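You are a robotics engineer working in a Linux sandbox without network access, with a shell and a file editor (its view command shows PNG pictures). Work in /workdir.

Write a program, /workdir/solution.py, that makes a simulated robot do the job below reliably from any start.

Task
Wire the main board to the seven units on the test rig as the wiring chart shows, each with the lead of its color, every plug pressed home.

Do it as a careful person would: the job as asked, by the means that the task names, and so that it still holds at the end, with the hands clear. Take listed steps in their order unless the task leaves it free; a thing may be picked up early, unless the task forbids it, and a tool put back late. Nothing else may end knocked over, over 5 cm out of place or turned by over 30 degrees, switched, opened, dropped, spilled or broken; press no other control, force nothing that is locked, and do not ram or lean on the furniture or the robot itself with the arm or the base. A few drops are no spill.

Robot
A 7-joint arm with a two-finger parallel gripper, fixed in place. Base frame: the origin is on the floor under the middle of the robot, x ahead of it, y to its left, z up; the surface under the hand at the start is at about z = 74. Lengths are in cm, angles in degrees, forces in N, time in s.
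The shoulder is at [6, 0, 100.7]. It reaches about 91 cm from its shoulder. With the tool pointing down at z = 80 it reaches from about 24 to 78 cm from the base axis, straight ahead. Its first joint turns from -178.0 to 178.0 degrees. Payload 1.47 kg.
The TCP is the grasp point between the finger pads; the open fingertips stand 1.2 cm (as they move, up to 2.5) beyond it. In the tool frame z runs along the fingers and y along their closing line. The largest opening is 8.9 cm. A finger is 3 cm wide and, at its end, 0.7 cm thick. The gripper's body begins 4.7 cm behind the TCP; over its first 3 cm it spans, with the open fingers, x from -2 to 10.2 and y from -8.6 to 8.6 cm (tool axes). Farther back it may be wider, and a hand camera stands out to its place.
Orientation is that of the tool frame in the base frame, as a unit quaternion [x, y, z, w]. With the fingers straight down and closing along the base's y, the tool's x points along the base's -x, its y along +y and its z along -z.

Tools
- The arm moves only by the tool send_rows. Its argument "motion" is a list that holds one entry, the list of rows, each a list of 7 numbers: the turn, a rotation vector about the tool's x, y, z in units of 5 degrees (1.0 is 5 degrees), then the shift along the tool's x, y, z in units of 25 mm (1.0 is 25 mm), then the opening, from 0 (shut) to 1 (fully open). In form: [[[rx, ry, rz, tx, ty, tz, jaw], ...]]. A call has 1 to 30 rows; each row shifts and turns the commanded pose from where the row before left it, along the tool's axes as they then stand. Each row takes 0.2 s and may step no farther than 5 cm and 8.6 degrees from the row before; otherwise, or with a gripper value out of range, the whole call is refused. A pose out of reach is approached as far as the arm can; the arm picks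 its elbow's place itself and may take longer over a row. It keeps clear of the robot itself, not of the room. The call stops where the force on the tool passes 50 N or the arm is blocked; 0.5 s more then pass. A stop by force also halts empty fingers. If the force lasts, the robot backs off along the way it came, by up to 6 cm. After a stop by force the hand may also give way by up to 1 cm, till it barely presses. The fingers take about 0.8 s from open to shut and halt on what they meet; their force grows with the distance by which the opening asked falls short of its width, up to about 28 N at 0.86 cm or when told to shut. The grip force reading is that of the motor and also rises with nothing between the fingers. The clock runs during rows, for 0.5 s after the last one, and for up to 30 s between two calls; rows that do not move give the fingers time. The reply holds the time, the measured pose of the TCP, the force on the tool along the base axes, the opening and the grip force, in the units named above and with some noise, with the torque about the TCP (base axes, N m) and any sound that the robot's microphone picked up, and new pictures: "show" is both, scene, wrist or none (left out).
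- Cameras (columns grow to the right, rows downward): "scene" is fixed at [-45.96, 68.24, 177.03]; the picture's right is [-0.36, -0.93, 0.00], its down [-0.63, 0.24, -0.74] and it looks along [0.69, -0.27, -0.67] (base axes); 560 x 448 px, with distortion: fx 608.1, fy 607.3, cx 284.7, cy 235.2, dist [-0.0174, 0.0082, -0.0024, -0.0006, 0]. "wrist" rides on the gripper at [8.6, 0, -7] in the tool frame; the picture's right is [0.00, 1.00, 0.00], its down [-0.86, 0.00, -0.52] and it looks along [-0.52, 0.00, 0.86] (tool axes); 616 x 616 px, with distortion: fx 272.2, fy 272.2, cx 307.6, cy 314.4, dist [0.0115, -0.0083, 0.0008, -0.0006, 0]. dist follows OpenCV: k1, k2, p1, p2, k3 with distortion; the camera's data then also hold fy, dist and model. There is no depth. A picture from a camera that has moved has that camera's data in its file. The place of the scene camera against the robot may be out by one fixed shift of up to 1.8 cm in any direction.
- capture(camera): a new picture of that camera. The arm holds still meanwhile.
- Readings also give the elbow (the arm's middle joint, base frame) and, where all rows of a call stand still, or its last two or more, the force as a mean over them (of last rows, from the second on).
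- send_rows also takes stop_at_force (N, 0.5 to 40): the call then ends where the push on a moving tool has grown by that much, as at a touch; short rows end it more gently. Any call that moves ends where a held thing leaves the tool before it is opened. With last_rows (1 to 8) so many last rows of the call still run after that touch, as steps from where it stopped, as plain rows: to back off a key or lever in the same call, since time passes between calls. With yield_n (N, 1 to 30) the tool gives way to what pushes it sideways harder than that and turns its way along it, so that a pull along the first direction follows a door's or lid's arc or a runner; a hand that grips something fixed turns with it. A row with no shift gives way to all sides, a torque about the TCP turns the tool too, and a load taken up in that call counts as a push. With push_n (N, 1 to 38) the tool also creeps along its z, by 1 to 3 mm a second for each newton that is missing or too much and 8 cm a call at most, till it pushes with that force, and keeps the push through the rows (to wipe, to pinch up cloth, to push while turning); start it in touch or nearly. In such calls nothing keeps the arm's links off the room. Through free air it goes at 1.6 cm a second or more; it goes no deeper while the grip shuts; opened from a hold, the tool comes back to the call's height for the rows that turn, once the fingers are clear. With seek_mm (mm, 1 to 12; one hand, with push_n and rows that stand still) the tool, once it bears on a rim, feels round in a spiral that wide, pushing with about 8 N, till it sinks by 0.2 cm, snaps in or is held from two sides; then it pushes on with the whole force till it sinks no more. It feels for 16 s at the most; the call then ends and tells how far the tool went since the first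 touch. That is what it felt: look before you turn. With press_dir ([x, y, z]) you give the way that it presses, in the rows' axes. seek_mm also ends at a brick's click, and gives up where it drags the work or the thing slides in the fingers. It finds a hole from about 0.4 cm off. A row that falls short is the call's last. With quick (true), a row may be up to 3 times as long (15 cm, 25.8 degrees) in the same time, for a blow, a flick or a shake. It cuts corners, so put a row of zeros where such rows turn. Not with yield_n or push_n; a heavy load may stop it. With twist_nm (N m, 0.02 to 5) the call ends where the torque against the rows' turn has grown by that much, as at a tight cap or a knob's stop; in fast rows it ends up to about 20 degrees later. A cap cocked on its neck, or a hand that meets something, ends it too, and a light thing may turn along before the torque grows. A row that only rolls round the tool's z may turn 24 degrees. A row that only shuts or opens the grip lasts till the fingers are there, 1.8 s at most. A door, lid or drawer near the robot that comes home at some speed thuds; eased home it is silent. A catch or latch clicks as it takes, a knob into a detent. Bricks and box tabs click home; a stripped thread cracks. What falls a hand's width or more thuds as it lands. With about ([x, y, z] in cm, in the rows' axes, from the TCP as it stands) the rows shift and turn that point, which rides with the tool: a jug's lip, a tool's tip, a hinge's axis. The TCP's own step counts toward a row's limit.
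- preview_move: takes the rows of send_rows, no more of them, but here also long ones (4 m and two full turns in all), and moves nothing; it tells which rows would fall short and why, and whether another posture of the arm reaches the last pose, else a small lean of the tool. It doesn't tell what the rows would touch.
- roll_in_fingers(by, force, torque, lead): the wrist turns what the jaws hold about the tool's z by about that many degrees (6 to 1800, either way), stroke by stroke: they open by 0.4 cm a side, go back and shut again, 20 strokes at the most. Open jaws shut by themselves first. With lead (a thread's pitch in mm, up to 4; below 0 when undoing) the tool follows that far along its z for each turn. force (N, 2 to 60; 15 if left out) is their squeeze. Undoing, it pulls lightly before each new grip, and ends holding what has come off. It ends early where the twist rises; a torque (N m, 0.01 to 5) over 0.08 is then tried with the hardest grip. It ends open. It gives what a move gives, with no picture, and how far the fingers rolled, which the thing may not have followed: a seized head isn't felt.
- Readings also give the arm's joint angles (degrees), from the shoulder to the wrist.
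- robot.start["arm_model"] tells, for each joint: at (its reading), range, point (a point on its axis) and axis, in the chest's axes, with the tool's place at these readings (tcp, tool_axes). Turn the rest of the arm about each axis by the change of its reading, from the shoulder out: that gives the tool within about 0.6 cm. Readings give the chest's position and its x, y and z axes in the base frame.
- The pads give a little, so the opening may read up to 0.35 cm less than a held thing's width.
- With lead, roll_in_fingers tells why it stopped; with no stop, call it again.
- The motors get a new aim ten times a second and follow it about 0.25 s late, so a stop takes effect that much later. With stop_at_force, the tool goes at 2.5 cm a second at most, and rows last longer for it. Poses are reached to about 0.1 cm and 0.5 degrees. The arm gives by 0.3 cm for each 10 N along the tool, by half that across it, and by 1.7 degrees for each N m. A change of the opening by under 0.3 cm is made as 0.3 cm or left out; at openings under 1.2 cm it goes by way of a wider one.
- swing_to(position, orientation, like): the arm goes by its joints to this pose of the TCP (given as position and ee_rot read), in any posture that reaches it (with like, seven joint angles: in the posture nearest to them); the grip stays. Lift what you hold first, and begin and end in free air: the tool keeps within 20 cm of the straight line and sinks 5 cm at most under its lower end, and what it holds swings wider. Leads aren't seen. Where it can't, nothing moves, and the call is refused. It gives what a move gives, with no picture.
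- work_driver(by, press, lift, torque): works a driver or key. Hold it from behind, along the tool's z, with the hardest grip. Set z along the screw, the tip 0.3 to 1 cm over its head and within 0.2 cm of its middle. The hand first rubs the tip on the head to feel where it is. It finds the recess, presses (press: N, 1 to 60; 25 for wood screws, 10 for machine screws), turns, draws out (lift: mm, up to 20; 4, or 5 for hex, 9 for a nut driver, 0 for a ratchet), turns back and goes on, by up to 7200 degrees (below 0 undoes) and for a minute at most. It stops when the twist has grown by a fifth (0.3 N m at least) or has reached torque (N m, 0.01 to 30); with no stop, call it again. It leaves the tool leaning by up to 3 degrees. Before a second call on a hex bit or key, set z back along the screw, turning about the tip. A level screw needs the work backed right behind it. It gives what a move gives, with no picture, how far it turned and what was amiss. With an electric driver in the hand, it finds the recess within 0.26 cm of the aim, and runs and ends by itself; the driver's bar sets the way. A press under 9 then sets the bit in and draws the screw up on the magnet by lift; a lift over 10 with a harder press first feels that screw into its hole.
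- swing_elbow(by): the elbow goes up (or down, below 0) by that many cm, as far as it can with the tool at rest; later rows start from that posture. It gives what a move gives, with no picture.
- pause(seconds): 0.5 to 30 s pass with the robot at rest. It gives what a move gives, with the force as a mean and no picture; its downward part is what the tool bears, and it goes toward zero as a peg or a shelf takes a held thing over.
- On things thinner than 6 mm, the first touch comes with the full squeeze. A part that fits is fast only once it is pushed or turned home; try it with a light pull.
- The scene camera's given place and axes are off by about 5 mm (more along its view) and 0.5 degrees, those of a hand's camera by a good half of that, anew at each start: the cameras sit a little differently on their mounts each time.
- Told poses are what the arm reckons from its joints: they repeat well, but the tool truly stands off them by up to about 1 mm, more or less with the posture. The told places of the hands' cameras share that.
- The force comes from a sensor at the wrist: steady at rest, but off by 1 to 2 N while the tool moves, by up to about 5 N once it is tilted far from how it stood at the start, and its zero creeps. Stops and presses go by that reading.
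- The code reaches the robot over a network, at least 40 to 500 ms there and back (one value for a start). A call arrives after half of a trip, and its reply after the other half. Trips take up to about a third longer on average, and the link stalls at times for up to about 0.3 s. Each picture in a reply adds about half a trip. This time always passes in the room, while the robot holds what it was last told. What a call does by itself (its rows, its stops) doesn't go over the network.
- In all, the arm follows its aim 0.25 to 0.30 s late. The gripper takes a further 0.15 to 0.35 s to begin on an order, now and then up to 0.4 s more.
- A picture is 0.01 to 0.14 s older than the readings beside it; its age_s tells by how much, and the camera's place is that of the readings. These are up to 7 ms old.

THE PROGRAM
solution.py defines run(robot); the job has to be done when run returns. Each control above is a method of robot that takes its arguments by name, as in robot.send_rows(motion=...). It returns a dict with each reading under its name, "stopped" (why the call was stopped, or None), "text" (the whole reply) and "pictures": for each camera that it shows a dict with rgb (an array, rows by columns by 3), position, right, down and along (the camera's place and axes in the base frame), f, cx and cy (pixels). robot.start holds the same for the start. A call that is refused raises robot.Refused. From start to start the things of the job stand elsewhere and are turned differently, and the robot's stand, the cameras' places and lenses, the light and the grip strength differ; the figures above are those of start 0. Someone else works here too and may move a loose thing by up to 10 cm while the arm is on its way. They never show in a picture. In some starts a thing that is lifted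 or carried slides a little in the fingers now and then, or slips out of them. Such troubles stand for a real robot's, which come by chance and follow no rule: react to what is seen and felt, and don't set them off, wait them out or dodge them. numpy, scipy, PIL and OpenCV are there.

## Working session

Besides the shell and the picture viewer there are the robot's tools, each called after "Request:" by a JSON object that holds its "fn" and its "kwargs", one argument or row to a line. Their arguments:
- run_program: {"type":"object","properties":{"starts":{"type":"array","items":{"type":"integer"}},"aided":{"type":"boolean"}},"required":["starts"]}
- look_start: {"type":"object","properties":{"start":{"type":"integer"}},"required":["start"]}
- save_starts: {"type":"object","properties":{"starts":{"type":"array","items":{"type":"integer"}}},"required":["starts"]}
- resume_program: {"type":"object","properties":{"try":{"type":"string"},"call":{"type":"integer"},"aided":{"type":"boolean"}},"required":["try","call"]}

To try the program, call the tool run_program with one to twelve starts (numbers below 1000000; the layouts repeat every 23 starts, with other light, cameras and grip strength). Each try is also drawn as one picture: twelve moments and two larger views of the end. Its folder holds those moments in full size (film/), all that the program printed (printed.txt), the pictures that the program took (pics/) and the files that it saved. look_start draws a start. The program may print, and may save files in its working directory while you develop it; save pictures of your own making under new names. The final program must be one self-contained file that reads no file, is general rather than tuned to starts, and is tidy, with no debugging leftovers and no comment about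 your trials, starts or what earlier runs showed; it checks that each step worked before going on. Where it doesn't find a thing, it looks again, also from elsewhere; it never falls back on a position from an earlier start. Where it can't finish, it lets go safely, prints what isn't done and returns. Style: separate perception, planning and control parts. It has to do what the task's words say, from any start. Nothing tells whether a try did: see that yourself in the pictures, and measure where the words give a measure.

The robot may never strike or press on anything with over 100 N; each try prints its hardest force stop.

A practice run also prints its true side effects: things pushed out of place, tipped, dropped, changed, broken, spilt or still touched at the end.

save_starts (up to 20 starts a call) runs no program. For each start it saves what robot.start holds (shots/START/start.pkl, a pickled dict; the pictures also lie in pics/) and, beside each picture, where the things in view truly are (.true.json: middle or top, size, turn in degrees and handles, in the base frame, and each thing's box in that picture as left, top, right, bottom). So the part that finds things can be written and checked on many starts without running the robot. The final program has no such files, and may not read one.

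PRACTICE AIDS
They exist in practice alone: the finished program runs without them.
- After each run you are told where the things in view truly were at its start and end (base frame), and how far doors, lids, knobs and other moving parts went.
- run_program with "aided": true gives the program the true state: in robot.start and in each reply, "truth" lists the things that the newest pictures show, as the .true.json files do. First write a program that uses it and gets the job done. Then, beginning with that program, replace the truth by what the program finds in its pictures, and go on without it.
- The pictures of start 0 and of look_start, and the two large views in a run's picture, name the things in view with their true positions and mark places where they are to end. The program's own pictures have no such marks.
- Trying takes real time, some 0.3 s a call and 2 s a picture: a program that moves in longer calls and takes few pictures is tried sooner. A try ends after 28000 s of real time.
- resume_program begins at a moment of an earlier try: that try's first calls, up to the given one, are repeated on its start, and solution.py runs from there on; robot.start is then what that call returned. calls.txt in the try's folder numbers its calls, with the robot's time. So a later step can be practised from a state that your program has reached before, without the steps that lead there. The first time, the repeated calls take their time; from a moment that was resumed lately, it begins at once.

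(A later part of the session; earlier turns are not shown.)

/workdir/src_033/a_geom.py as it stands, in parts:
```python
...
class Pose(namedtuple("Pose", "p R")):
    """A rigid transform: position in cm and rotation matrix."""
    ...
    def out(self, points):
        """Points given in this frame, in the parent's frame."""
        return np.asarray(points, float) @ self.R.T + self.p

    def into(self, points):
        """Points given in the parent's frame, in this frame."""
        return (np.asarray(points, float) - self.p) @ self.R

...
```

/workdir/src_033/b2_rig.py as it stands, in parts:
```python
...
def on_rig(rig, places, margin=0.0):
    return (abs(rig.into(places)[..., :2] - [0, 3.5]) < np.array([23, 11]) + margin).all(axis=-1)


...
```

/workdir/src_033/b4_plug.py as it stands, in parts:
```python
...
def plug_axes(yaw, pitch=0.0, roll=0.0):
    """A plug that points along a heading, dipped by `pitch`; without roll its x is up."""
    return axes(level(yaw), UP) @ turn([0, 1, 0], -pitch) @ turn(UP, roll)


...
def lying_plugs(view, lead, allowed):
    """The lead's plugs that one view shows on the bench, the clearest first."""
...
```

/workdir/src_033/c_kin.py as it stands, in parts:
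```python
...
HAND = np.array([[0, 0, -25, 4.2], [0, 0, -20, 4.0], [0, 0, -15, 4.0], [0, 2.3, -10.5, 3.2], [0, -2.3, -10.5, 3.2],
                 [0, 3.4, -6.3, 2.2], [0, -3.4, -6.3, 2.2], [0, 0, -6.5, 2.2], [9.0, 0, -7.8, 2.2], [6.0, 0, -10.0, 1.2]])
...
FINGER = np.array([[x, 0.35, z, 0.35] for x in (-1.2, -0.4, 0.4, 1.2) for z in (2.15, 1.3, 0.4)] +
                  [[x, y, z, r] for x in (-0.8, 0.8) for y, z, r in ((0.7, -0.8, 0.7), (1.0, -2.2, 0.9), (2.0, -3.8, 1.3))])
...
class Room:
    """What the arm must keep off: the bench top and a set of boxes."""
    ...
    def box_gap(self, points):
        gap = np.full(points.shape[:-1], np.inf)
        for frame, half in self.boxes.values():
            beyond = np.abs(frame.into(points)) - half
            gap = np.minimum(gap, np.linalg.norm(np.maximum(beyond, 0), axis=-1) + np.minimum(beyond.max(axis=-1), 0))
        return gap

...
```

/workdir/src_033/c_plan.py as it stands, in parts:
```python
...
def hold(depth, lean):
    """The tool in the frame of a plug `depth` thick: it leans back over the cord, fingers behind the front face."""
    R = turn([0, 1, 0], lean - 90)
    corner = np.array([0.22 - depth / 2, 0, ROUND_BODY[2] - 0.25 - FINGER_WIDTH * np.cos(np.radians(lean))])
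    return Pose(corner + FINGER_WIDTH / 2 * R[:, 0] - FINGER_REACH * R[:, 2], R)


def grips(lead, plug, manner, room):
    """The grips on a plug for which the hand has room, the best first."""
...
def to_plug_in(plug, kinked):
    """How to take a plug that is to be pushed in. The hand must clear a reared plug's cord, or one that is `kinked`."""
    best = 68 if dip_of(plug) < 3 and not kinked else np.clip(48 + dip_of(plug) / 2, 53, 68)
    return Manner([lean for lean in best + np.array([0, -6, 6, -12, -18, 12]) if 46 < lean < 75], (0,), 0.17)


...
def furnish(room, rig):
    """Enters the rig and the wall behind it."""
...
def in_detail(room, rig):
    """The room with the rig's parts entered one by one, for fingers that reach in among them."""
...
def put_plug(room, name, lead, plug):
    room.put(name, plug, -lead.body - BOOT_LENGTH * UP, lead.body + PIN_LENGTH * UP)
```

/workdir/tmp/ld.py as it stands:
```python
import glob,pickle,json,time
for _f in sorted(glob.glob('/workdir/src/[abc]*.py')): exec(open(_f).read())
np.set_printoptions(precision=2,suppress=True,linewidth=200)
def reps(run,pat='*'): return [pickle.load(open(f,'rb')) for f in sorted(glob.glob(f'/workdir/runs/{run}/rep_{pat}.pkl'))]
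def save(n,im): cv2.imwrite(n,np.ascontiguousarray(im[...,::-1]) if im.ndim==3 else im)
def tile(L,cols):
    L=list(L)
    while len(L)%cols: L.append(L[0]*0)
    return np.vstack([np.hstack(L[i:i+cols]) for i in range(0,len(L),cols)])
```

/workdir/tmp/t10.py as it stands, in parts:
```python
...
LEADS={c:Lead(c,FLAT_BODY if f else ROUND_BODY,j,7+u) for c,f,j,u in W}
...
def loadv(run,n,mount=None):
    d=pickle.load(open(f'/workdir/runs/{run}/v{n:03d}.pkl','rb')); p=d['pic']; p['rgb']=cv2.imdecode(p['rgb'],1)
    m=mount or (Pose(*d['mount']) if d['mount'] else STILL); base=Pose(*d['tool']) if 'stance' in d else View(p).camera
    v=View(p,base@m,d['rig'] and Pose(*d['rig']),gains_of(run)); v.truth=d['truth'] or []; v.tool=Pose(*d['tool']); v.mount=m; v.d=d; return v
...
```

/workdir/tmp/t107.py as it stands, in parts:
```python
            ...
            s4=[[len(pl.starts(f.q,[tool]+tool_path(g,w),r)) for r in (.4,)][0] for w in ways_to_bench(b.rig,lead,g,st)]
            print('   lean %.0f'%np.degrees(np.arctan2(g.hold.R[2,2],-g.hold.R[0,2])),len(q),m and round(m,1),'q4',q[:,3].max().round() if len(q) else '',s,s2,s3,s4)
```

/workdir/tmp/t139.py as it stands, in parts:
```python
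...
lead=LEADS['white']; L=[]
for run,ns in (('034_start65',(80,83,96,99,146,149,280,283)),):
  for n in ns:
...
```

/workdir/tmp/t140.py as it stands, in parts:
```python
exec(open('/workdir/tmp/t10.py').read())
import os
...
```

View /workdir/tmp/a.png

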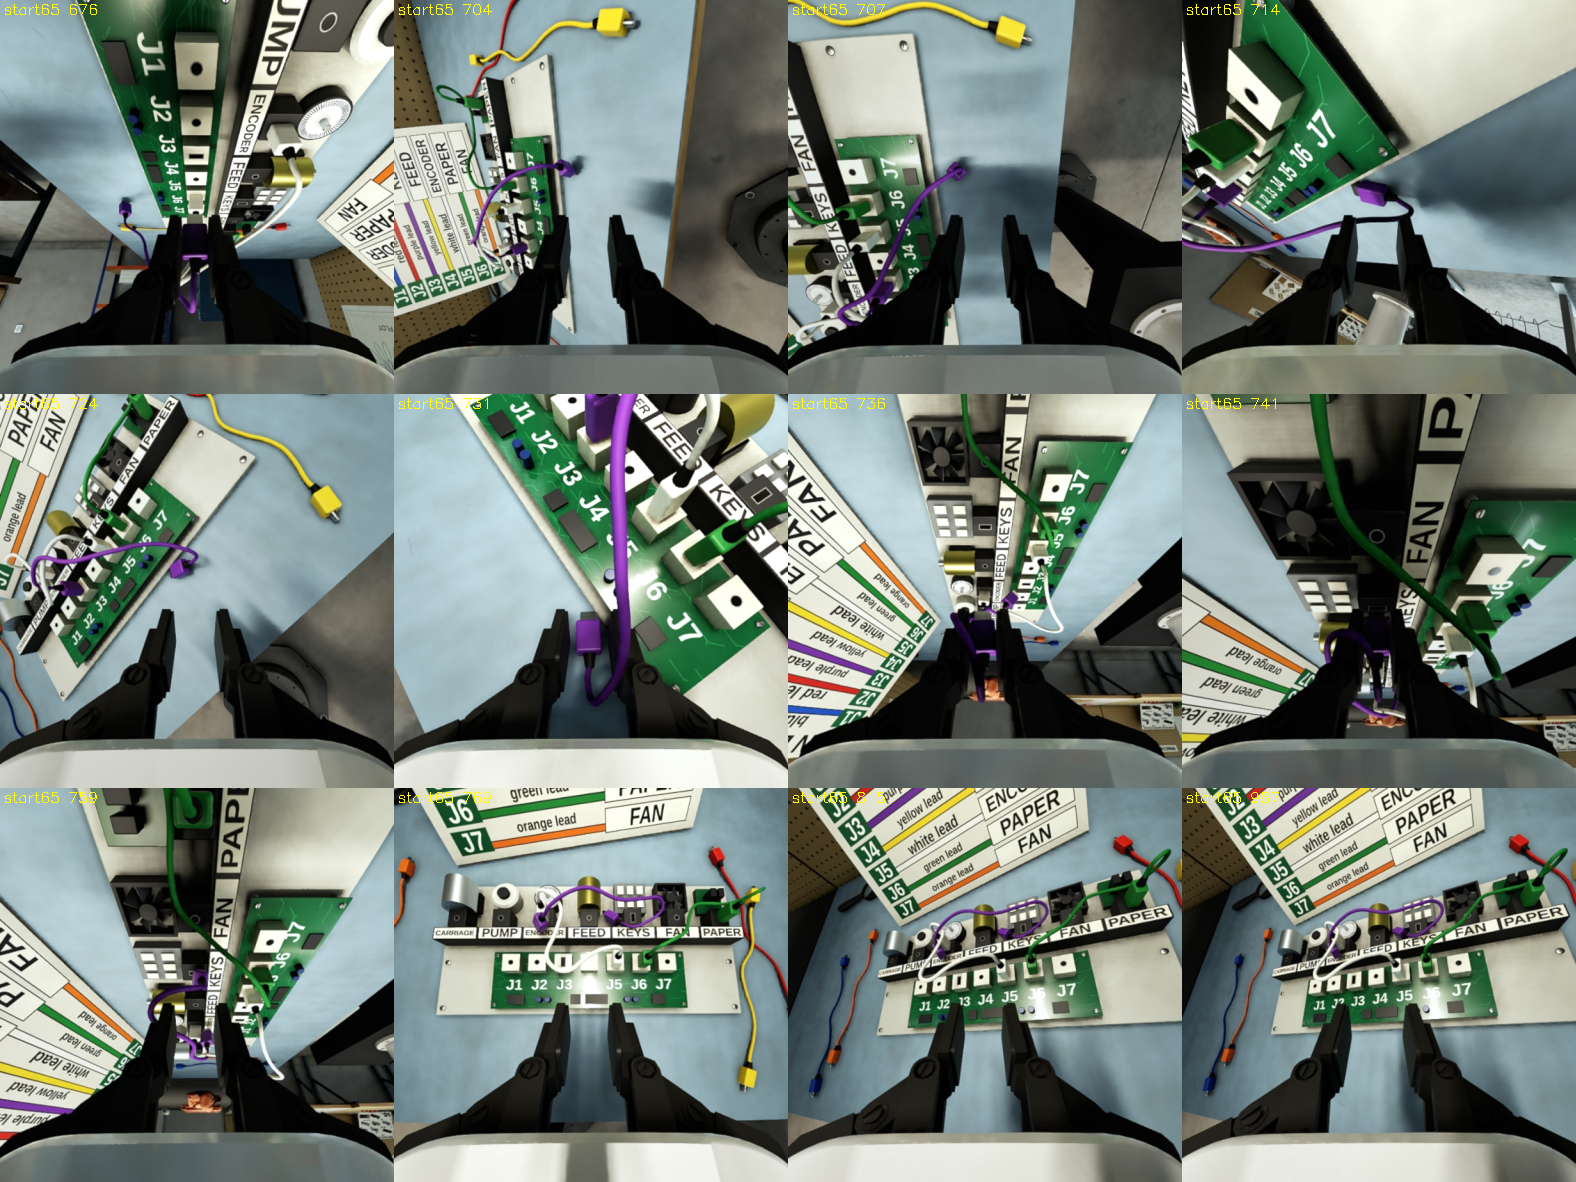

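```bash
cd /workdir; cat > tmp/t142.py <<'EOF'
exec(open('/workdir/tmp/t10.py').read())
for run,n,col,pl,others in (('034_start58',213,'purple',(37.4,16.8,85),0),('034_start63',37,'white',(-22.5,20.4,80),0),('034_start63',263,'purple',(39.7,15,96),0),('034_start65',568,'purple',(36.1,14.5,106),0)):
    v=loadv(run,n); rig=v.rig; room=Room(); furnish(room,rig); room=in_detail(room,rig); lead=LEADS[col]
    for c,l in LEADS.items():
        if c!=col:
            for i,p in enumerate(lying_plugs(v,l,lambda p,v:not on_rig(rig,p))): put_plug(room,(c,i),l,p); print('  ',c,rig.into(p.p).round(1))
    P=rig@Pose(np.array([*pl[:2],0.6]),plug_axes(pl[2]))
    for g in grips(lead,P,to_plug_in(P,0),room)[:4]: print(run,'lean %.0f'%np.degrees(np.arctan2(g.hold.R[2,2],-g.hold.R[0,2])),g.opening,g.hold.out([-1.5,0,2.45])[0].round(2))
    T=P@hold(1.2,68); f=FINGER+[0,1.7,0,0]; S=np.vstack([HAND+[0,0,0,.2],f,f*[1,-1,1,1]])
    for k,b in room.boxes.items():
        g=Room({k:b}).box_gap(T.out(S[:,:3]))-S[:,3]
        if g.min()<0.3: print('    hits',k,g.min().round(2),S[g.argmin()])
    print('   bench',(T.out(S[:,:3])[:,2]-74-S[:,3]).min())
EOF
python tmp/t142.py
```

```text
   red [32.7 18.6  0.7]
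   red [ 32.7 -10.    0.7]
   yellow [27.5 17.9  0.7]
   yellow [ 29.6 -10.5   0.7]
034_start58 lean 68 3.4000000000000004 -0.41
034_start58 lean 62 3.4000000000000004 -0.41
034_start58 lean 74 3.4000000000000004 -0.41
034_start58 lean 56 3.4000000000000004 -0.08
   bench 0.24483360158571943
   green [-36.4  22.2   0.6]
   green [ 0.1 36.7  0.6]
   orange [-32.   19.4   0.7]
034_start63 lean 56 3.4000000000000004 -0.4
034_start63 lean 50 3.4000000000000004 -0.4
034_start63 lean 62 3.4000000000000004 -0.08
034_start63 lean 68 2.7 0.03
    hits ('socket', 7) 0.16 [  0.    2.3 -10.5   3.4]
    hits ('unit', 7) -0.91 [ 0.   3.4 -6.3  2.4]
   bench 0.23033344195575867
   red [32.2 22.7  0.7]
   yellow [27.3 11.8  0.7]
034_start63 lean 68 3.4000000000000004 -0.4
034_start63 lean 62 3.4000000000000004 -0.4
034_start63 lean 56 3.4000000000000004 -0.4
034_start63 lean 74 3.4000000000000004 -0.08
   bench 0.23033344195575867
   red [22.  19.7  0.7]
   yellow [ 21.9 -15.9   0.7]
   yellow [27.1 12.   0.7]
   green [-15.5  28.5   0.6]
034_start65 lean 62 3.4000000000000004 -0.43
034_start65 lean 56 3.4000000000000004 -0.43
034_start65 lean 50 3.4000000000000004 -0.08
034_start65 lean 68 2.7 -0.0
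   bench 0.25740453000435937
```

```bash
cd /workdir && ls && wc -l src/*.py && cat mk.sh && cat src/a_geom.py src/b1_view.py
```

```text
__pycache__
mk.sh
pics
runs
shots
solution.py
src
src_013
src_015
src_018
src_021
src_022
src_024
src_025
src_026
src_028
src_032
src_033
start0
tmp
   116 src/a_geom.py
   107 src/b1_view.py
   128 src/b2_rig.py
    83 src/b3_chart.py
   293 src/b4_plug.py
   206 src/c_kin.py
   327 src/c_plan.py
   163 src/d_arm.py
   610 src/e_job.py
  2033 total
#!/bin/bash
# usage: mk.sh [dev]
cd /workdir; cat src/[a-e]*.py > solution.py; [ -n "$1" ] && cat tmp/$1.py >> solution.py; python -m py_compile solution.py && wc -l solution.py
import contextlib
import functools
import itertools
from collections import namedtuple

import cv2
import numpy as np
from scipy.ndimage import map_coordinates
from scipy.optimize import least_squares, linear_sum_assignment
from scipy.spatial.transform import Rotation

# ---------------------------------------------------------------- geometry

UP = np.array([0.0, 0.0, 1.0])
BENCH_Z = 74.0


class Pose(namedtuple("Pose", "p R")):
    """A rigid transform: position in cm and rotation matrix."""

    def __matmul__(self, other):
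        return Pose(self.p + self.R @ other.p, self.R @ other.R)

    def inverse(self):
        return Pose(-self.R.T @ self.p, self.R.T)

    def out(self, points):
        """Points given in this frame, in the parent's frame."""
        return np.asarray(points, float) @ self.R.T + self.p

    def into(self, points):
        """Points given in the parent's frame, in this frame."""
        return (np.asarray(points, float) - self.p) @ self.R

    def moved(self, shift):
        """Shifted along the parent's axes."""
        return Pose(self.p + np.asarray(shift, float), self.R)

    def at(self, point):
        """Shifted along its own axes."""
        return Pose(self.out(point), self.R)

    def turned(self, axis, degrees):
        """Turned about one of its own axes."""
        return Pose(self.p, self.R @ turn(axis, degrees))


STILL = Pose(np.zeros(3), np.eye(3))


def unit(vector):
    vector = np.asarray(vector, float)
    return vector / np.linalg.norm(vector, axis=-1, keepdims=True)


def turn(axis, degrees):
    return Rotation.from_rotvec(unit(axis) * np.radians(degrees)).as_matrix()


def rotvec(matrix):
    return Rotation.from_matrix(matrix).as_rotvec()


def from_rotvec(vector):
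    return Rotation.from_rotvec(vector).as_matrix()


def angle_between(first, second):
    """The angle in degrees between two rotation matrices."""
    return float(np.degrees(np.linalg.norm(rotvec(first.T @ second))))


def axes(z, x):
    """The rotation whose third axis is z and whose first axis is nearest to x."""
    z = unit(z)
    y = unit(np.cross(z, x))
    return np.column_stack([np.cross(y, z), y, z])


def level(degrees):
    """The level unit vector with this heading."""
    return np.array([np.cos(np.radians(degrees)), np.sin(np.radians(degrees)), 0.0])


def heading(vector):
    return float(np.degrees(np.arctan2(vector[1], vector[0])))


def wrap(degrees):
    return (degrees + 180.0) % 360.0 - 180.0


def ramp(values, zero, one):
    return np.clip((values - zero) / (one - zero), 0, 1)


def blend(first, second, share):
    return Pose(first.p + share * (second.p - first.p),
                first.R @ from_rotvec(share * rotvec(first.R.T @ second.R)))


def apart(first, second):
    """How far two poses are apart, with 6 degrees counting as 1 cm."""
    return float(np.linalg.norm(first.p - second.p)) + angle_between(first.R, second.R) / 6


def subdivide(start, waypoints, step, swing):
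    """Poses along the waypoints, at most `step` cm and `swing` degrees apart."""
    poses = []
    for goal in waypoints:
        count = int(max(1, np.ceil(np.linalg.norm(goal.p - start.p) / step),
                        np.ceil(angle_between(start.R, goal.R) / swing)))
        poses += [blend(start, goal, (i + 1) / count) for i in range(count)]
        start = goal
    return poses


# ---------------------------------------------------------------- perception: pictures

# Each lead's plastic in dim light: its range of hue in degrees and its least saturation; then how bright light
# shifts the hue and lowers the saturation. White is told apart otherwise.
HUES = {"red": (-14, 8, 0.52, 3, 0.12), "orange": (10, 33, 0.52, 8, 0.12), "yellow": (39, 62, 0.5, 6, 0.12),
        "green": (112, 140, 0.48, 0, 0.15), "blue": (218, 243, 0.54, -6, 0.06), "purple": (249, 295, 0.44, 0, 0.14)}
BENCH_TINT = np.array([0.79, 1.0, 1.16])    # the bench top's red, green and blue in neutral light
HAND_ROW = 520                              # the gripper's body fills the hand camera's picture from this row on


def balanced(rgb, gains):
    """The picture with its colour cast taken out; what is overexposed stays white."""
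    rgb = rgb / 255
    return np.float32(np.maximum(np.minimum(rgb * gains, 1), rgb[..., 1:2] * ramp(rgb, 0.5, 1.0)))


class View:
    """A picture with the camera that took it, whose pose is taken as told unless a better one is given."""

    def __init__(self, picture, camera=None, rig=None, gains=1.0):
        self.rgb, self.rig = picture["rgb"], rig
        self.matrix = np.array([[picture["f"], 0, picture["cx"]],
                                [0, picture.get("fy", picture["f"]), picture["cy"]], [0, 0, 1]])
        self.dist = np.array(picture.get("dist", np.zeros(5)), float)
        told = np.column_stack([picture["right"], picture["down"], picture["along"]])
        self.camera = camera or Pose(np.array(picture["position"], float), from_rotvec(rotvec(told)))
        self.hsv = cv2.cvtColor(cv2.GaussianBlur(balanced(self.rgb, gains), (0, 0), 0.6), cv2.COLOR_RGB2HSV)
        self.kept = {}

    def plain(self):
        """An image that is 1 where the camera looks past the rig."""
        rows, cols = np.indices(self.rgb.shape[:2])[:, ::2, ::2]
        places = self.on_level(np.column_stack([cols.ravel(), rows.ravel()]), BENCH_Z + 0.4)
        return cv2.resize(np.float32(~on_rig(self.rig, places)).reshape(rows.shape), self.rgb.shape[1::-1])

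    def layers(self, colour):
        """An image of four layers: likeness to a lead's colour, darkness, not hidden by the hand, not before the rig."""
        if colour not in self.kept:
            clear = np.indices(self.rgb.shape[:2])[0] < HAND_ROW
            self.kept[colour] = np.float32(np.dstack([likeness(self, colour) * clear, darkness(self), clear, self.plain]))
        return self.kept[colour]

    def project(self, points, camera=None):
        """Pixels of points in the base frame; far outside the picture for what is behind the camera."""
        local = (camera or self.camera).into(points)
        depth = np.maximum(local[..., 2], 1e-3)
        x, y = local[..., 0] / depth, local[..., 1] / depth
        k1, k2, p1, p2, k3 = self.dist
        r2 = np.minimum(x * x + y * y, 3.0)
        gain = 1 + r2 * (k1 + r2 * (k2 + r2 * k3))
        bent = np.stack([x * gain + 2 * p1 * x * y + p2 * (r2 + 2 * x * x),
                         y * gain + p1 * (r2 + 2 * y * y) + 2 * p2 * x * y], axis=-1)
        return np.clip(bent * np.diag(self.matrix)[:2] + self.matrix[:2, 2], -9999, 9999)

    def rays(self, pixels):
        flat = cv2.undistortPoints(np.asarray(pixels, float).reshape(-1, 1, 2), self.matrix, self.dist)[:, 0]
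        return unit(np.column_stack([flat, np.ones(len(flat))]) @ self.camera.R.T)

    def on_level(self, pixels, z):
        """Where the pixels' rays meet the level plane at height z."""
        rays = self.rays(pixels)
        return self.camera.p + rays * (z - self.camera.p[2]) / np.minimum(rays[:, 2:], -1e-3)

    def scale(self, points):
        """Pixels per cm at these points."""
        return self.matrix[0, 0] / np.maximum(self.camera.into(points)[..., 2], 1.0)

    def sample(self, image, points):
        """The image's values at a 2-D array of points; 0 outside the picture."""
        pixels = self.project(points).astype(np.float32)
        return cv2.remap(image, pixels[..., 0], pixels[..., 1], cv2.INTER_LINEAR)


def grid(frame, xs, ys):
    """Points in the frame's x-y plane; rows follow ys and columns follow xs."""
    x, y = np.meshgrid(xs, ys)
    return frame.out(np.stack([x, y, np.zeros_like(x)], axis=-1))


def hue_mask(hsv, low, high, saturation):
    return ((hsv[..., 0] - low) % 360 <= high - low) & (hsv[..., 1] >= saturation) & (hsv[..., 2] > 0.06)


def disc(radius):
    return cv2.getStructuringElement(cv2.MORPH_ELLIPSE, (2 * radius + 1, 2 * radius + 1))


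def locate_board(view):
    """The rig's rough frame from the green main board in one picture, and how well the board shows."""
    pitch = 0.5
    xs, ys = np.arange(0, 100, pitch), np.arange(-80, 80, pitch)
    green = hue_mask(view.hsv, 115, 180, 0.35).astype(np.float32)
    flat = view.sample(green, grid(Pose(UP * (BENCH_Z + 1.8), np.eye(3)), xs, ys))
    offsets = grid(Pose(np.zeros(3), np.eye(3)), *[np.arange(-19, 19.1, pitch)] * 2)
    found = []
    for angle in range(0, 180, 3):
        beyond = np.maximum(abs(offsets @ level(angle)) - 14, abs(offsets @ level(angle + 90)) - 4.5)
        inside, ring = beyond < 0, (beyond > 0.5) & (beyond < 3.5)
        scores = cv2.filter2D(flat, -1, inside / inside.sum() - 2 * ring / ring.sum(), borderType=cv2.BORDER_CONSTANT)
        _, score, _, (col, row) = cv2.minMaxLoc(scores)
        middle = np.array([xs[col], ys[row], BENCH_Z])
        facing = angle if level(angle + 90) @ middle > 0 else angle + 180
        found.append((Pose(middle + 1.8 * level(facing + 90), turn(UP, facing)), score))
    return max(found, key=lambda item: item[1])
```

```bash
cd /workdir && cat src/c_plan.py
```

```text
# ---------------------------------------------------------------- planning: looks, grips and ways

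CAMERA = np.array([8.6, 0.0, -7.0])     # the hand camera's place in the tool frame
CAMERA_DIP = 31.1                       # the angle between its view and the fingers
CORD_HEIGHT = 19.0                      # from this height on the fingers are clear of the cords' arches
TRAVEL_HEIGHT = 27.0                    # the tool crosses the bench this high
HANG_HEIGHT = 30.0                      # a plug held this high lifts the lead's other plug off the bench
PIN_TIP = (ROUND_BODY[2] + PIN_LENGTH) * UP

# `plug` is the plug's pose with its x toward the camera, and `hold` the tool's pose in that frame.
Grip = namedtuple("Grip", "plug hold width opening")
# How far the tool may lean from square to a plug and be set back toward its cord; how high it stays over the bench.
Manner = namedtuple("Manner", "leans backs floor")


def gaze(target, distance, side, tilt, slant=0.0, above=10.0, roll=0.0):
    """The tool pose from which the camera sees the target `above` degrees over the picture's middle.

    The camera is on the hand's `side` (a heading) and stands `tilt` degrees out that way from the target's
    vertical, and `slant` degrees across; `roll` turns the hand about the line of sight."""
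    def leaning(degrees):
        return -UP * np.cos(np.radians(degrees)) - level(side) * np.sin(np.radians(degrees))

    R = axes(leaning(tilt + above - CAMERA_DIP), level(side))
    swing = Pose(target, turn(level(side), slant) @ turn(leaning(tilt), roll))
    return swing @ Pose(-distance * leaning(tilt) - R @ CAMERA, R)


def overreach(tool):
    """The level shift by which the wrist is farther from the shoulder than a slightly bent arm reaches."""
    wrist = tool.out(HAND[0, :3]) - SHOULDER
    reach = 61 + 7 * np.linalg.norm(np.cross(unit(wrist), tool.R[:, 2]))
    return unit(wrist * [1, 1, 0]) * max(np.hypot(*wrist[:2]) - np.sqrt(max(reach ** 2 - wrist[2] ** 2, 0)), 0)


def drawn_in(tool):
    """A pose high over the bench, brought within reach."""
    return tool.moved(-overreach(tool)) if tool.p[2] > BENCH_Z + CORD_HEIGHT + 3 else tool


def raised(tool):
    return drawn_in(tool.moved(UP * max(BENCH_Z + TRAVEL_HEIGHT - tool.p[2], 0)))


def stereo_ways(target, side):
    """Pairs of tool poses that see the target from two directions, the handiest first."""
    for distance, aside in itertools.product((21, 28, 35), (0, 40, -40, 90, -90, 180)):
        for tilt, slants in itertools.product((-12, 10, -30), ((-22, 22), (-40, 0), (40, 0))):
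            yield [gaze(target, distance, side + aside, tilt, slant) for slant in slants]


def hold(depth, lean):
    """The tool in the frame of a plug `depth` thick: it leans back over the cord, fingers behind the front face."""
    R = turn([0, 1, 0], lean - 90)
    corner = np.array([0.22 - depth / 2, 0, ROUND_BODY[2] - 0.25 - FINGER_WIDTH * np.cos(np.radians(lean))])
    return Pose(corner + FINGER_WIDTH / 2 * R[:, 0] - FINGER_REACH * R[:, 2], R)


def grips(lead, plug, manner, room):
    """The grips on a plug for which the hand has room, the best first."""
    (leans, backs, floor), found = manner, []
    for back, quarter, twist, (rank, lean) in itertools.product(backs, range(4), (0, 12, -12, 25, -25), enumerate(leans)):
        depth, width = 2 * np.roll(lead.body[:2], quarter)
        frame = plug.turned(UP, 90 * quarter + twist)
        relative = hold(depth, lean).moved(-back * UP)
        slope = abs(frame.R[2, 1])
        if (frame @ relative).R[2, 2] > -0.25 or slope > 0.6 or frame.R[2, 0] < -0.3:
            continue
        for play, least in itertools.product((1.6, 0.9, 0.5), (-0.5, 0.0, 0.3)):
            tips = (frame @ relative).out([[x, y * (width + play + 1.4) / 2, FINGER_REACH] for x in (-1.5, 1.5) for y in (-1, 1)])
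            lift = max((BENCH_Z + floor - tips[:, 2].min()) / max(frame.R[2, 0], 0.4), least)
            grip = Grip(frame, relative.moved([lift, 0, 0]), width, width + play)
            tool = frame @ grip.hold
            if lift < floor + 0.25 and np.linalg.norm(overreach(tool)) < 4.5 and room.hand_gap(tool, grip.opening) > 0.05:
                found.append((0.3 * rank + abs(twist) / 10 + max(lift, 4 * lift) + 2 * slope + 1.6 - play + back, grip))
                break
    return [grip for _, grip in sorted(found, key=lambda item: item[0])]


def squared(grip, tool):
    """The grip as it stands once the fingers have shut at this pose, centring the plug and squaring it up."""
    plug = tool.inverse() @ grip.plug
    along = unit(plug.R[:, 2] * [1, 0, 1])
    plug = Pose(plug.p * [1, 0, 1], axes(along, np.cross([0, 1, 0], along)))
    return grip._replace(plug=tool @ plug, hold=plug.inverse())


def to_plug_in(plug, kinked):
    """How to take a plug that is to be pushed in. The hand must clear a reared plug's cord, or one that is `kinked`."""
    best = 68 if dip_of(plug) < 3 and not kinked else np.clip(48 + dip_of(plug) / 2, 53, 68)
    return Manner([lean for lean in best + np.array([0, -6, 6, -12, -18, 12]) if 46 < lean < 75], (0,), 0.17)


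def to_carry(over_cords):
    """How to take a plug that is only carried, with the fingers clear of a cord beside it if need be."""
    return Manner((20, 0, 40, 60, 70), (0, 0.7, 1.3), 0.55 if over_cords else 0.17)


def overhangs(rig, socket, tool, room):
    """Whether the hand would lean over the plug in the next socket, or its camera come down close upon a plug."""
    camera = tool.out(CAMERA)
    side = unit(rig.into(camera)[:2] - SOCKETS[socket, :2])[0]
    beside = socket + int(np.sign(side))
    return (abs(side) > 0.6 and beside in room.boxes and beside // COUNT == socket // COUNT) or room.plugs().box_gap(camera) < 2.3


def seats(rig, socket, lead, grip, sides, room, careful):
    """The plug's poses in a socket for which the hand has room, with the camera toward each of `sides`."""
    for side in sides:
        if lead.body is FLAT_BODY and side % 180 != (0 if grip.width > 1.5 else 90):
            continue
        seat = rig @ Pose(SOCKETS[socket] + UP * lead.body[2], plug_axes(side, 90))
        if not (careful and overhangs(rig, socket, seat @ grip.hold, room)) and all(
                room.hand_gap(seat @ grip.hold, grip.width + play) > 0.05 for play in (0, 0.8)):
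            yield seat


def seated_grips(rig, lead, socket, room):
    """The grips on a plug that stands in its socket, from the front if possible."""
    others = Room({name: box for name, box in room.boxes.items() if name != socket})
    for side, lean in itertools.product((-90, -60, -120, 0, 180, 90), (50, 58, 66) if socket < COUNT else (68, 62, 74)):
        depth, width = 2 * np.roll(lead.body[:2], 1 if side % 180 else 0)
        grip = Grip(None, hold(depth, lean).moved(-0.2 * UP), width, 2.7)
        for seat in seats(rig, socket, lead, grip, [side], others, True):
            yield grip._replace(plug=seat)


def attitude(plug):
    """The heading toward which a plug tips, and how far it dips."""
    yaw = heading(plug.R[:, 1]) + 90
    return yaw, float(np.degrees(np.arctan2(-plug.R[2, 2], plug.R[:, 2] @ level(yaw))))


def upright(plug):
    return plug.R[2, 2] < -0.75


def sweep(stops):
    """Plug poses through stops given as position, heading and dip, which all change evenly."""
    poses = [Pose(stops[0][0], plug_axes(*stops[0][1:]))]
    for first, second in zip(stops, stops[1:]):
        count = int(np.ceil((abs(second[1] - first[1]) + abs(second[2] - first[2]) + 1) / 35))
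        for share in np.arange(1, count + 1) / count:
            place, yaw, dip = (a + share * (b - a) for a, b in zip(first, second))
            poses.append(Pose(place, plug_axes(yaw, dip)))
    return poses


def turns(start, goal):
    """The goal heading as reached from the start by the short and, unless it is far, by the long way round."""
    short = wrap(goal - start)
    return [start + short] + ([start + short - np.sign(short) * 360] if abs(short) > 90 else [])


def above(place, height):
    return np.r_[place[:2], BENCH_Z + height]


def hoist(rig, plug, tail):
    """Stops that lift a plug till its lead hangs free, without dragging its `tail` far, and take it to the front."""
    yaw, dip = attitude(plug)
    over = plug.p + 0.55 * (tail - plug.p)
    along, away, _ = rig.into(over)
    if on_rig(rig, tail):
        height, route = HANG_HEIGHT + 8, [(along, -14)]
    else:
        along = np.sign(along) * max(abs(along), 31)
        height, route = HANG_HEIGHT, [(along, away), (np.sign(along) * 29, -12)] if away > -7 else []
    return ([(plug.p + 5 * UP, yaw, dip), (above(over, height - 5), yaw, 25), (above(over, height), yaw, 25)]
            + [(rig.out([*place, height]), yaw, 25) for place in route])


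def laying_ways(rig, first_stops, outward, landing, last_stops):
    """Ways that set a hanging lead's free plug down at `landing` and draw the cord out toward `outward`."""
    yaw, place = first_stops[-1][1], rig.out([*landing, 0]) + 7 * outward * rig.R[:, 0]
    for drawing in turns(yaw, heading(outward * rig.R[:, 0])):
        yield sweep(first_stops + [(above(place, HANG_HEIGHT), drawing, 25), (above(place, HANG_HEIGHT - 7), drawing, 25)]
                    + last_stops(drawing))


def outer_side(lead):
    """The direction from the middle of the board's row toward the lead's socket."""
    return 1 if lead.board >= COUNT // 2 else -1


def ways_to_board(rig, lead, grip, first_stops, room, careful):
    """Ways into the board's socket that leave the other plug lying in front of the rig."""
    along, outer = SOCKETS[lead.board, 0], outer_side(lead)
    either = abs(along) < 8 and not careful
    for swing, outward in itertools.product((0, 30, 60, 90), (outer, -outer) if either else (outer,)):
        for seat in seats(rig, lead.board, lead, grip, [-90 + outward * (90 - swing)], room, careful):
            def last_stops(drawing):
                yaw = drawing + wrap(attitude(seat)[0] - drawing + outward) - outward
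                return [(rig.out([along - 3 * outward, -9, 17]), (drawing + yaw) / 2, 55), (seat.p + 7 * UP, yaw, 90)]

            for way in laying_ways(rig, first_stops, outward, (along - 18 * outward, -16.5), last_stops):
                yield way + [seat]


def lying(rig, lead, grip, place):
    """The middle of the held plug just before it lies on the bench at a place in the rig's frame."""
    return rig.out([*place, lead.body[:2].sum() - grip.width / 2 + 0.15])


def ways_to_bench(rig, lead, grip, first_stops):
    """Ways that lay the whole lead out along the free strip in front of the rig."""
    for outward in (outer_side(lead), -outer_side(lead)):
        end = lying(rig, lead, grip, (13 * outward, -13.5))
        yield from laying_ways(rig, first_stops, outward, (-19 * outward, -12),
                               lambda drawing: [(end + 4 * UP, drawing, 0), (end, drawing, 0)])


def ways_aside(rig, lead, grip, anchor):
    """Ways that lay the free plug of a lead that is seated in `anchor` on another part of the strip."""
    yaw, dip = attitude(grip.plug)
    start, base = grip.plug.p, SOCKETS[anchor]
    places = [(base[0] + across, -14 + base[1] / 3) for across in (-15, 15, -7, 7)]
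    for end in sorted((lying(rig, lead, grip, place) for place in places if abs(place[0]) < 21),
                      key=lambda end: abs(np.linalg.norm(end - start) - 14)):
        goal = yaw + wrap(heading(end - rig.out(base)) - yaw)
        height = 17 if on_rig(rig, start) else 6
        yield sweep([(above(start, height), yaw, dip), (above(end, height), goal, 15), (end + 2 * UP, goal, 0), (end, goal, 0)])


def ways_across(rig, lead, grip, anchor, socket, room, careful):
    """Ways that take the free plug of a lead that is seated in `anchor` into its other socket.

    A hand that has to lean back toward the anchor passes behind it, lest the cord loop round the fingers."""
    yaw, dip = attitude(grip.plug)
    toward = np.sign(SOCKETS[socket, 0] - SOCKETS[anchor, 0]) or 1
    for swing in (0, 30, -30, 60, 90, -60, -90, 180):
        for seat in seats(rig, socket, lead, grip, [-90 + toward * swing], room, careful):
            middle = (grip.plug.p + rig.out(SOCKETS[anchor]) + seat.p) / 3
            first = 0.6 * grip.plug.p + 0.4 * middle
            if swing == -90:
                first, middle = rig.out(SOCKETS[anchor] + [[-8 * toward, -8, 0], [-4 * toward, 6, 0]])
            for goal in turns(yaw, attitude(seat)[0]):
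                yield sweep([(grip.plug.p + 4 * UP, yaw, dip), (above(first, 14), yaw + 0.15 * (goal - yaw), max(dip, 40)),
                             (above(middle, 19), yaw + 0.7 * (goal - yaw), 80), (above(seat.p, 17), goal, 90)]) + [seat]


def pressing_pose(seat, grip, rock=0.0):
    """The tool's pose for the push: the plug tips back a little, which sets the gripped patch right over its pin."""
    return seat.at(PIN_TIP).turned([0, 1, 0], 3 + rock).at(-PIN_TIP) @ grip.hold


def rocking(seat, grip, room):
    """The turns by which a plug that sticks is rocked about its pin, without the hand coming down on other plugs."""
    angles = [angle for angle in (-4, -8, -12, -16, -8, -2, 3, 8, 0)
              if angle >= 0 or room.plugs().hand_gap(pressing_pose(seat, grip, angle)) > -0.3]
    return [step for step in np.diff(angles, prepend=0) if step]


def winding(seat, grip, room, heights):
    """Tool poses that wind a held plug down over its seat, eight to a turn and as wide as there is room.

    A cord that crosses over the socket then slips off the plug's face instead of being pinched under it."""
    def gap(plug):
        return min(room.hand_gap(plug @ grip.hold, grip.width), room.gap(plug.p) - 1.1)

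    for index, height in enumerate(heights):
        centre = seat.moved(UP * height)
        least = min(gap(centre) - 0.02, 0.25)
        wider = (centre.moved(share * min(1.0 + height / 5, 1.8) * level(45 * index)) for share in (1, 0.7, 0.4, 0))
        yield next(plug for plug in wider if gap(plug) >= least) @ grip.hold


def pecks():
    """Offsets along the plug's x and y at which its pin is tried on a socket, the likeliest first."""
    spots = [(0.2 * (along + across % 2 / 2), 0.17 * across) for along in range(-3, 4) for across in range(-2, 3)]
    return sorted(spots, key=lambda spot: np.hypot(spot[0], 1.3 * spot[1]))[:23]


def withdrawal(tool, height=CORD_HEIGHT):
    """Back along the fingers from a plug that has been let go, till they are out of the cords, and up."""
    clear = tool.at([0, 0, -np.clip((BENCH_Z + height - tool.p[2]) / max(-tool.R[2, 2], 0.1), 0.3, 15)])
    return [clear, raised(clear)]


def tool_path(grip, way):
    """The tool's poses for taking the plug along its way and leaving it at the end."""
    path = [drawn_in(pose @ grip.hold) for pose in way]
    return path + (withdrawal(path[-1]) if upright(way[-1]) else [raised(path[-1])])


def furnish(room, rig):
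    """Enters the rig and the wall behind it."""
    room.put("plate", rig, [-22.6, -7.1, 0], [22.6, 14.1, 0.85])
    room.put("board", rig, [-14.1, -6.4, 0], [14.1, 2.5, 2.9])
    room.put("board sockets", rig, [-12.1, -1.3, 0], [12.1, 1.3, 3.8])
    room.put("units", rig, [-22.4, 3.5, 0], [22.4, 13.5, 3.45])
    room.put("motors", rig, [-21.5, 8.9, 0], [21.5, 13.5, 5.0])
    room.put("wall", rig, [-120, 44, 0], [120, 70, 120])


def in_detail(room, rig):
    """The room with the rig's parts entered one by one, for fingers that reach in among them."""
    parts = Room({name: box for name, box in room.boxes.items() if name not in ("board sockets", "units", "motors")})
    parts.put("board", rig, [-14.1, -6.4, 0], [14.1, 2.3, 1.85])
    parts.put("labels", rig, [-22.4, 3.5, 0], [22.4, 5.4, 3.45])
    for along in (-6.2, 6.2):
        parts.put(("capacitors", along), rig, [along - 1.1, -5.4, 0], [along + 1.1, -4.4, 2.9])
    for socket, place in enumerate(SOCKETS):
        top = rig.at(place)
        parts.put(("socket", socket), top, [-1.3, -1.3, -3], [1.3, 1.3, 0])
        if socket >= COUNT:
            parts.put(("unit", socket), top, [-2.1, 1.8, -3], [2.1, 6.2, 0])
        if socket in room.boxes:
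            parts.put(("cord", socket), top, [-0.9, -0.9, 3.3], [0.9, 0.9, 5.1])
    return parts


def put_chart(room, chart, doubt):
    room.put("chart", chart, [-21.3 - doubt, 0, -4], [21.3 + doubt, 30.3 + doubt, 0.3 + doubt])
    room.put("chart stand", Pose(chart.p, axes(UP, chart.R[:, 0])), [-21.3, 0, 0], [21.3, 24, 1])
    room.put("chart back", Pose(chart.p, axes(UP, chart.R[:, 0])), [-21.3, 12, 0], [21.3, 24, 22])


def put_arch(room, rig, lead):
    ends = SOCKETS[[lead.board, lead.unit], 0]
    room.put(lead.colour, rig, [ends.min() - 5, -4, 0], [ends.max() + 5, 14, CORD_HEIGHT])


def put_plug(room, name, lead, plug):
    room.put(name, plug, -lead.body - BOOT_LENGTH * UP, lead.body + PIN_LENGTH * UP)
```

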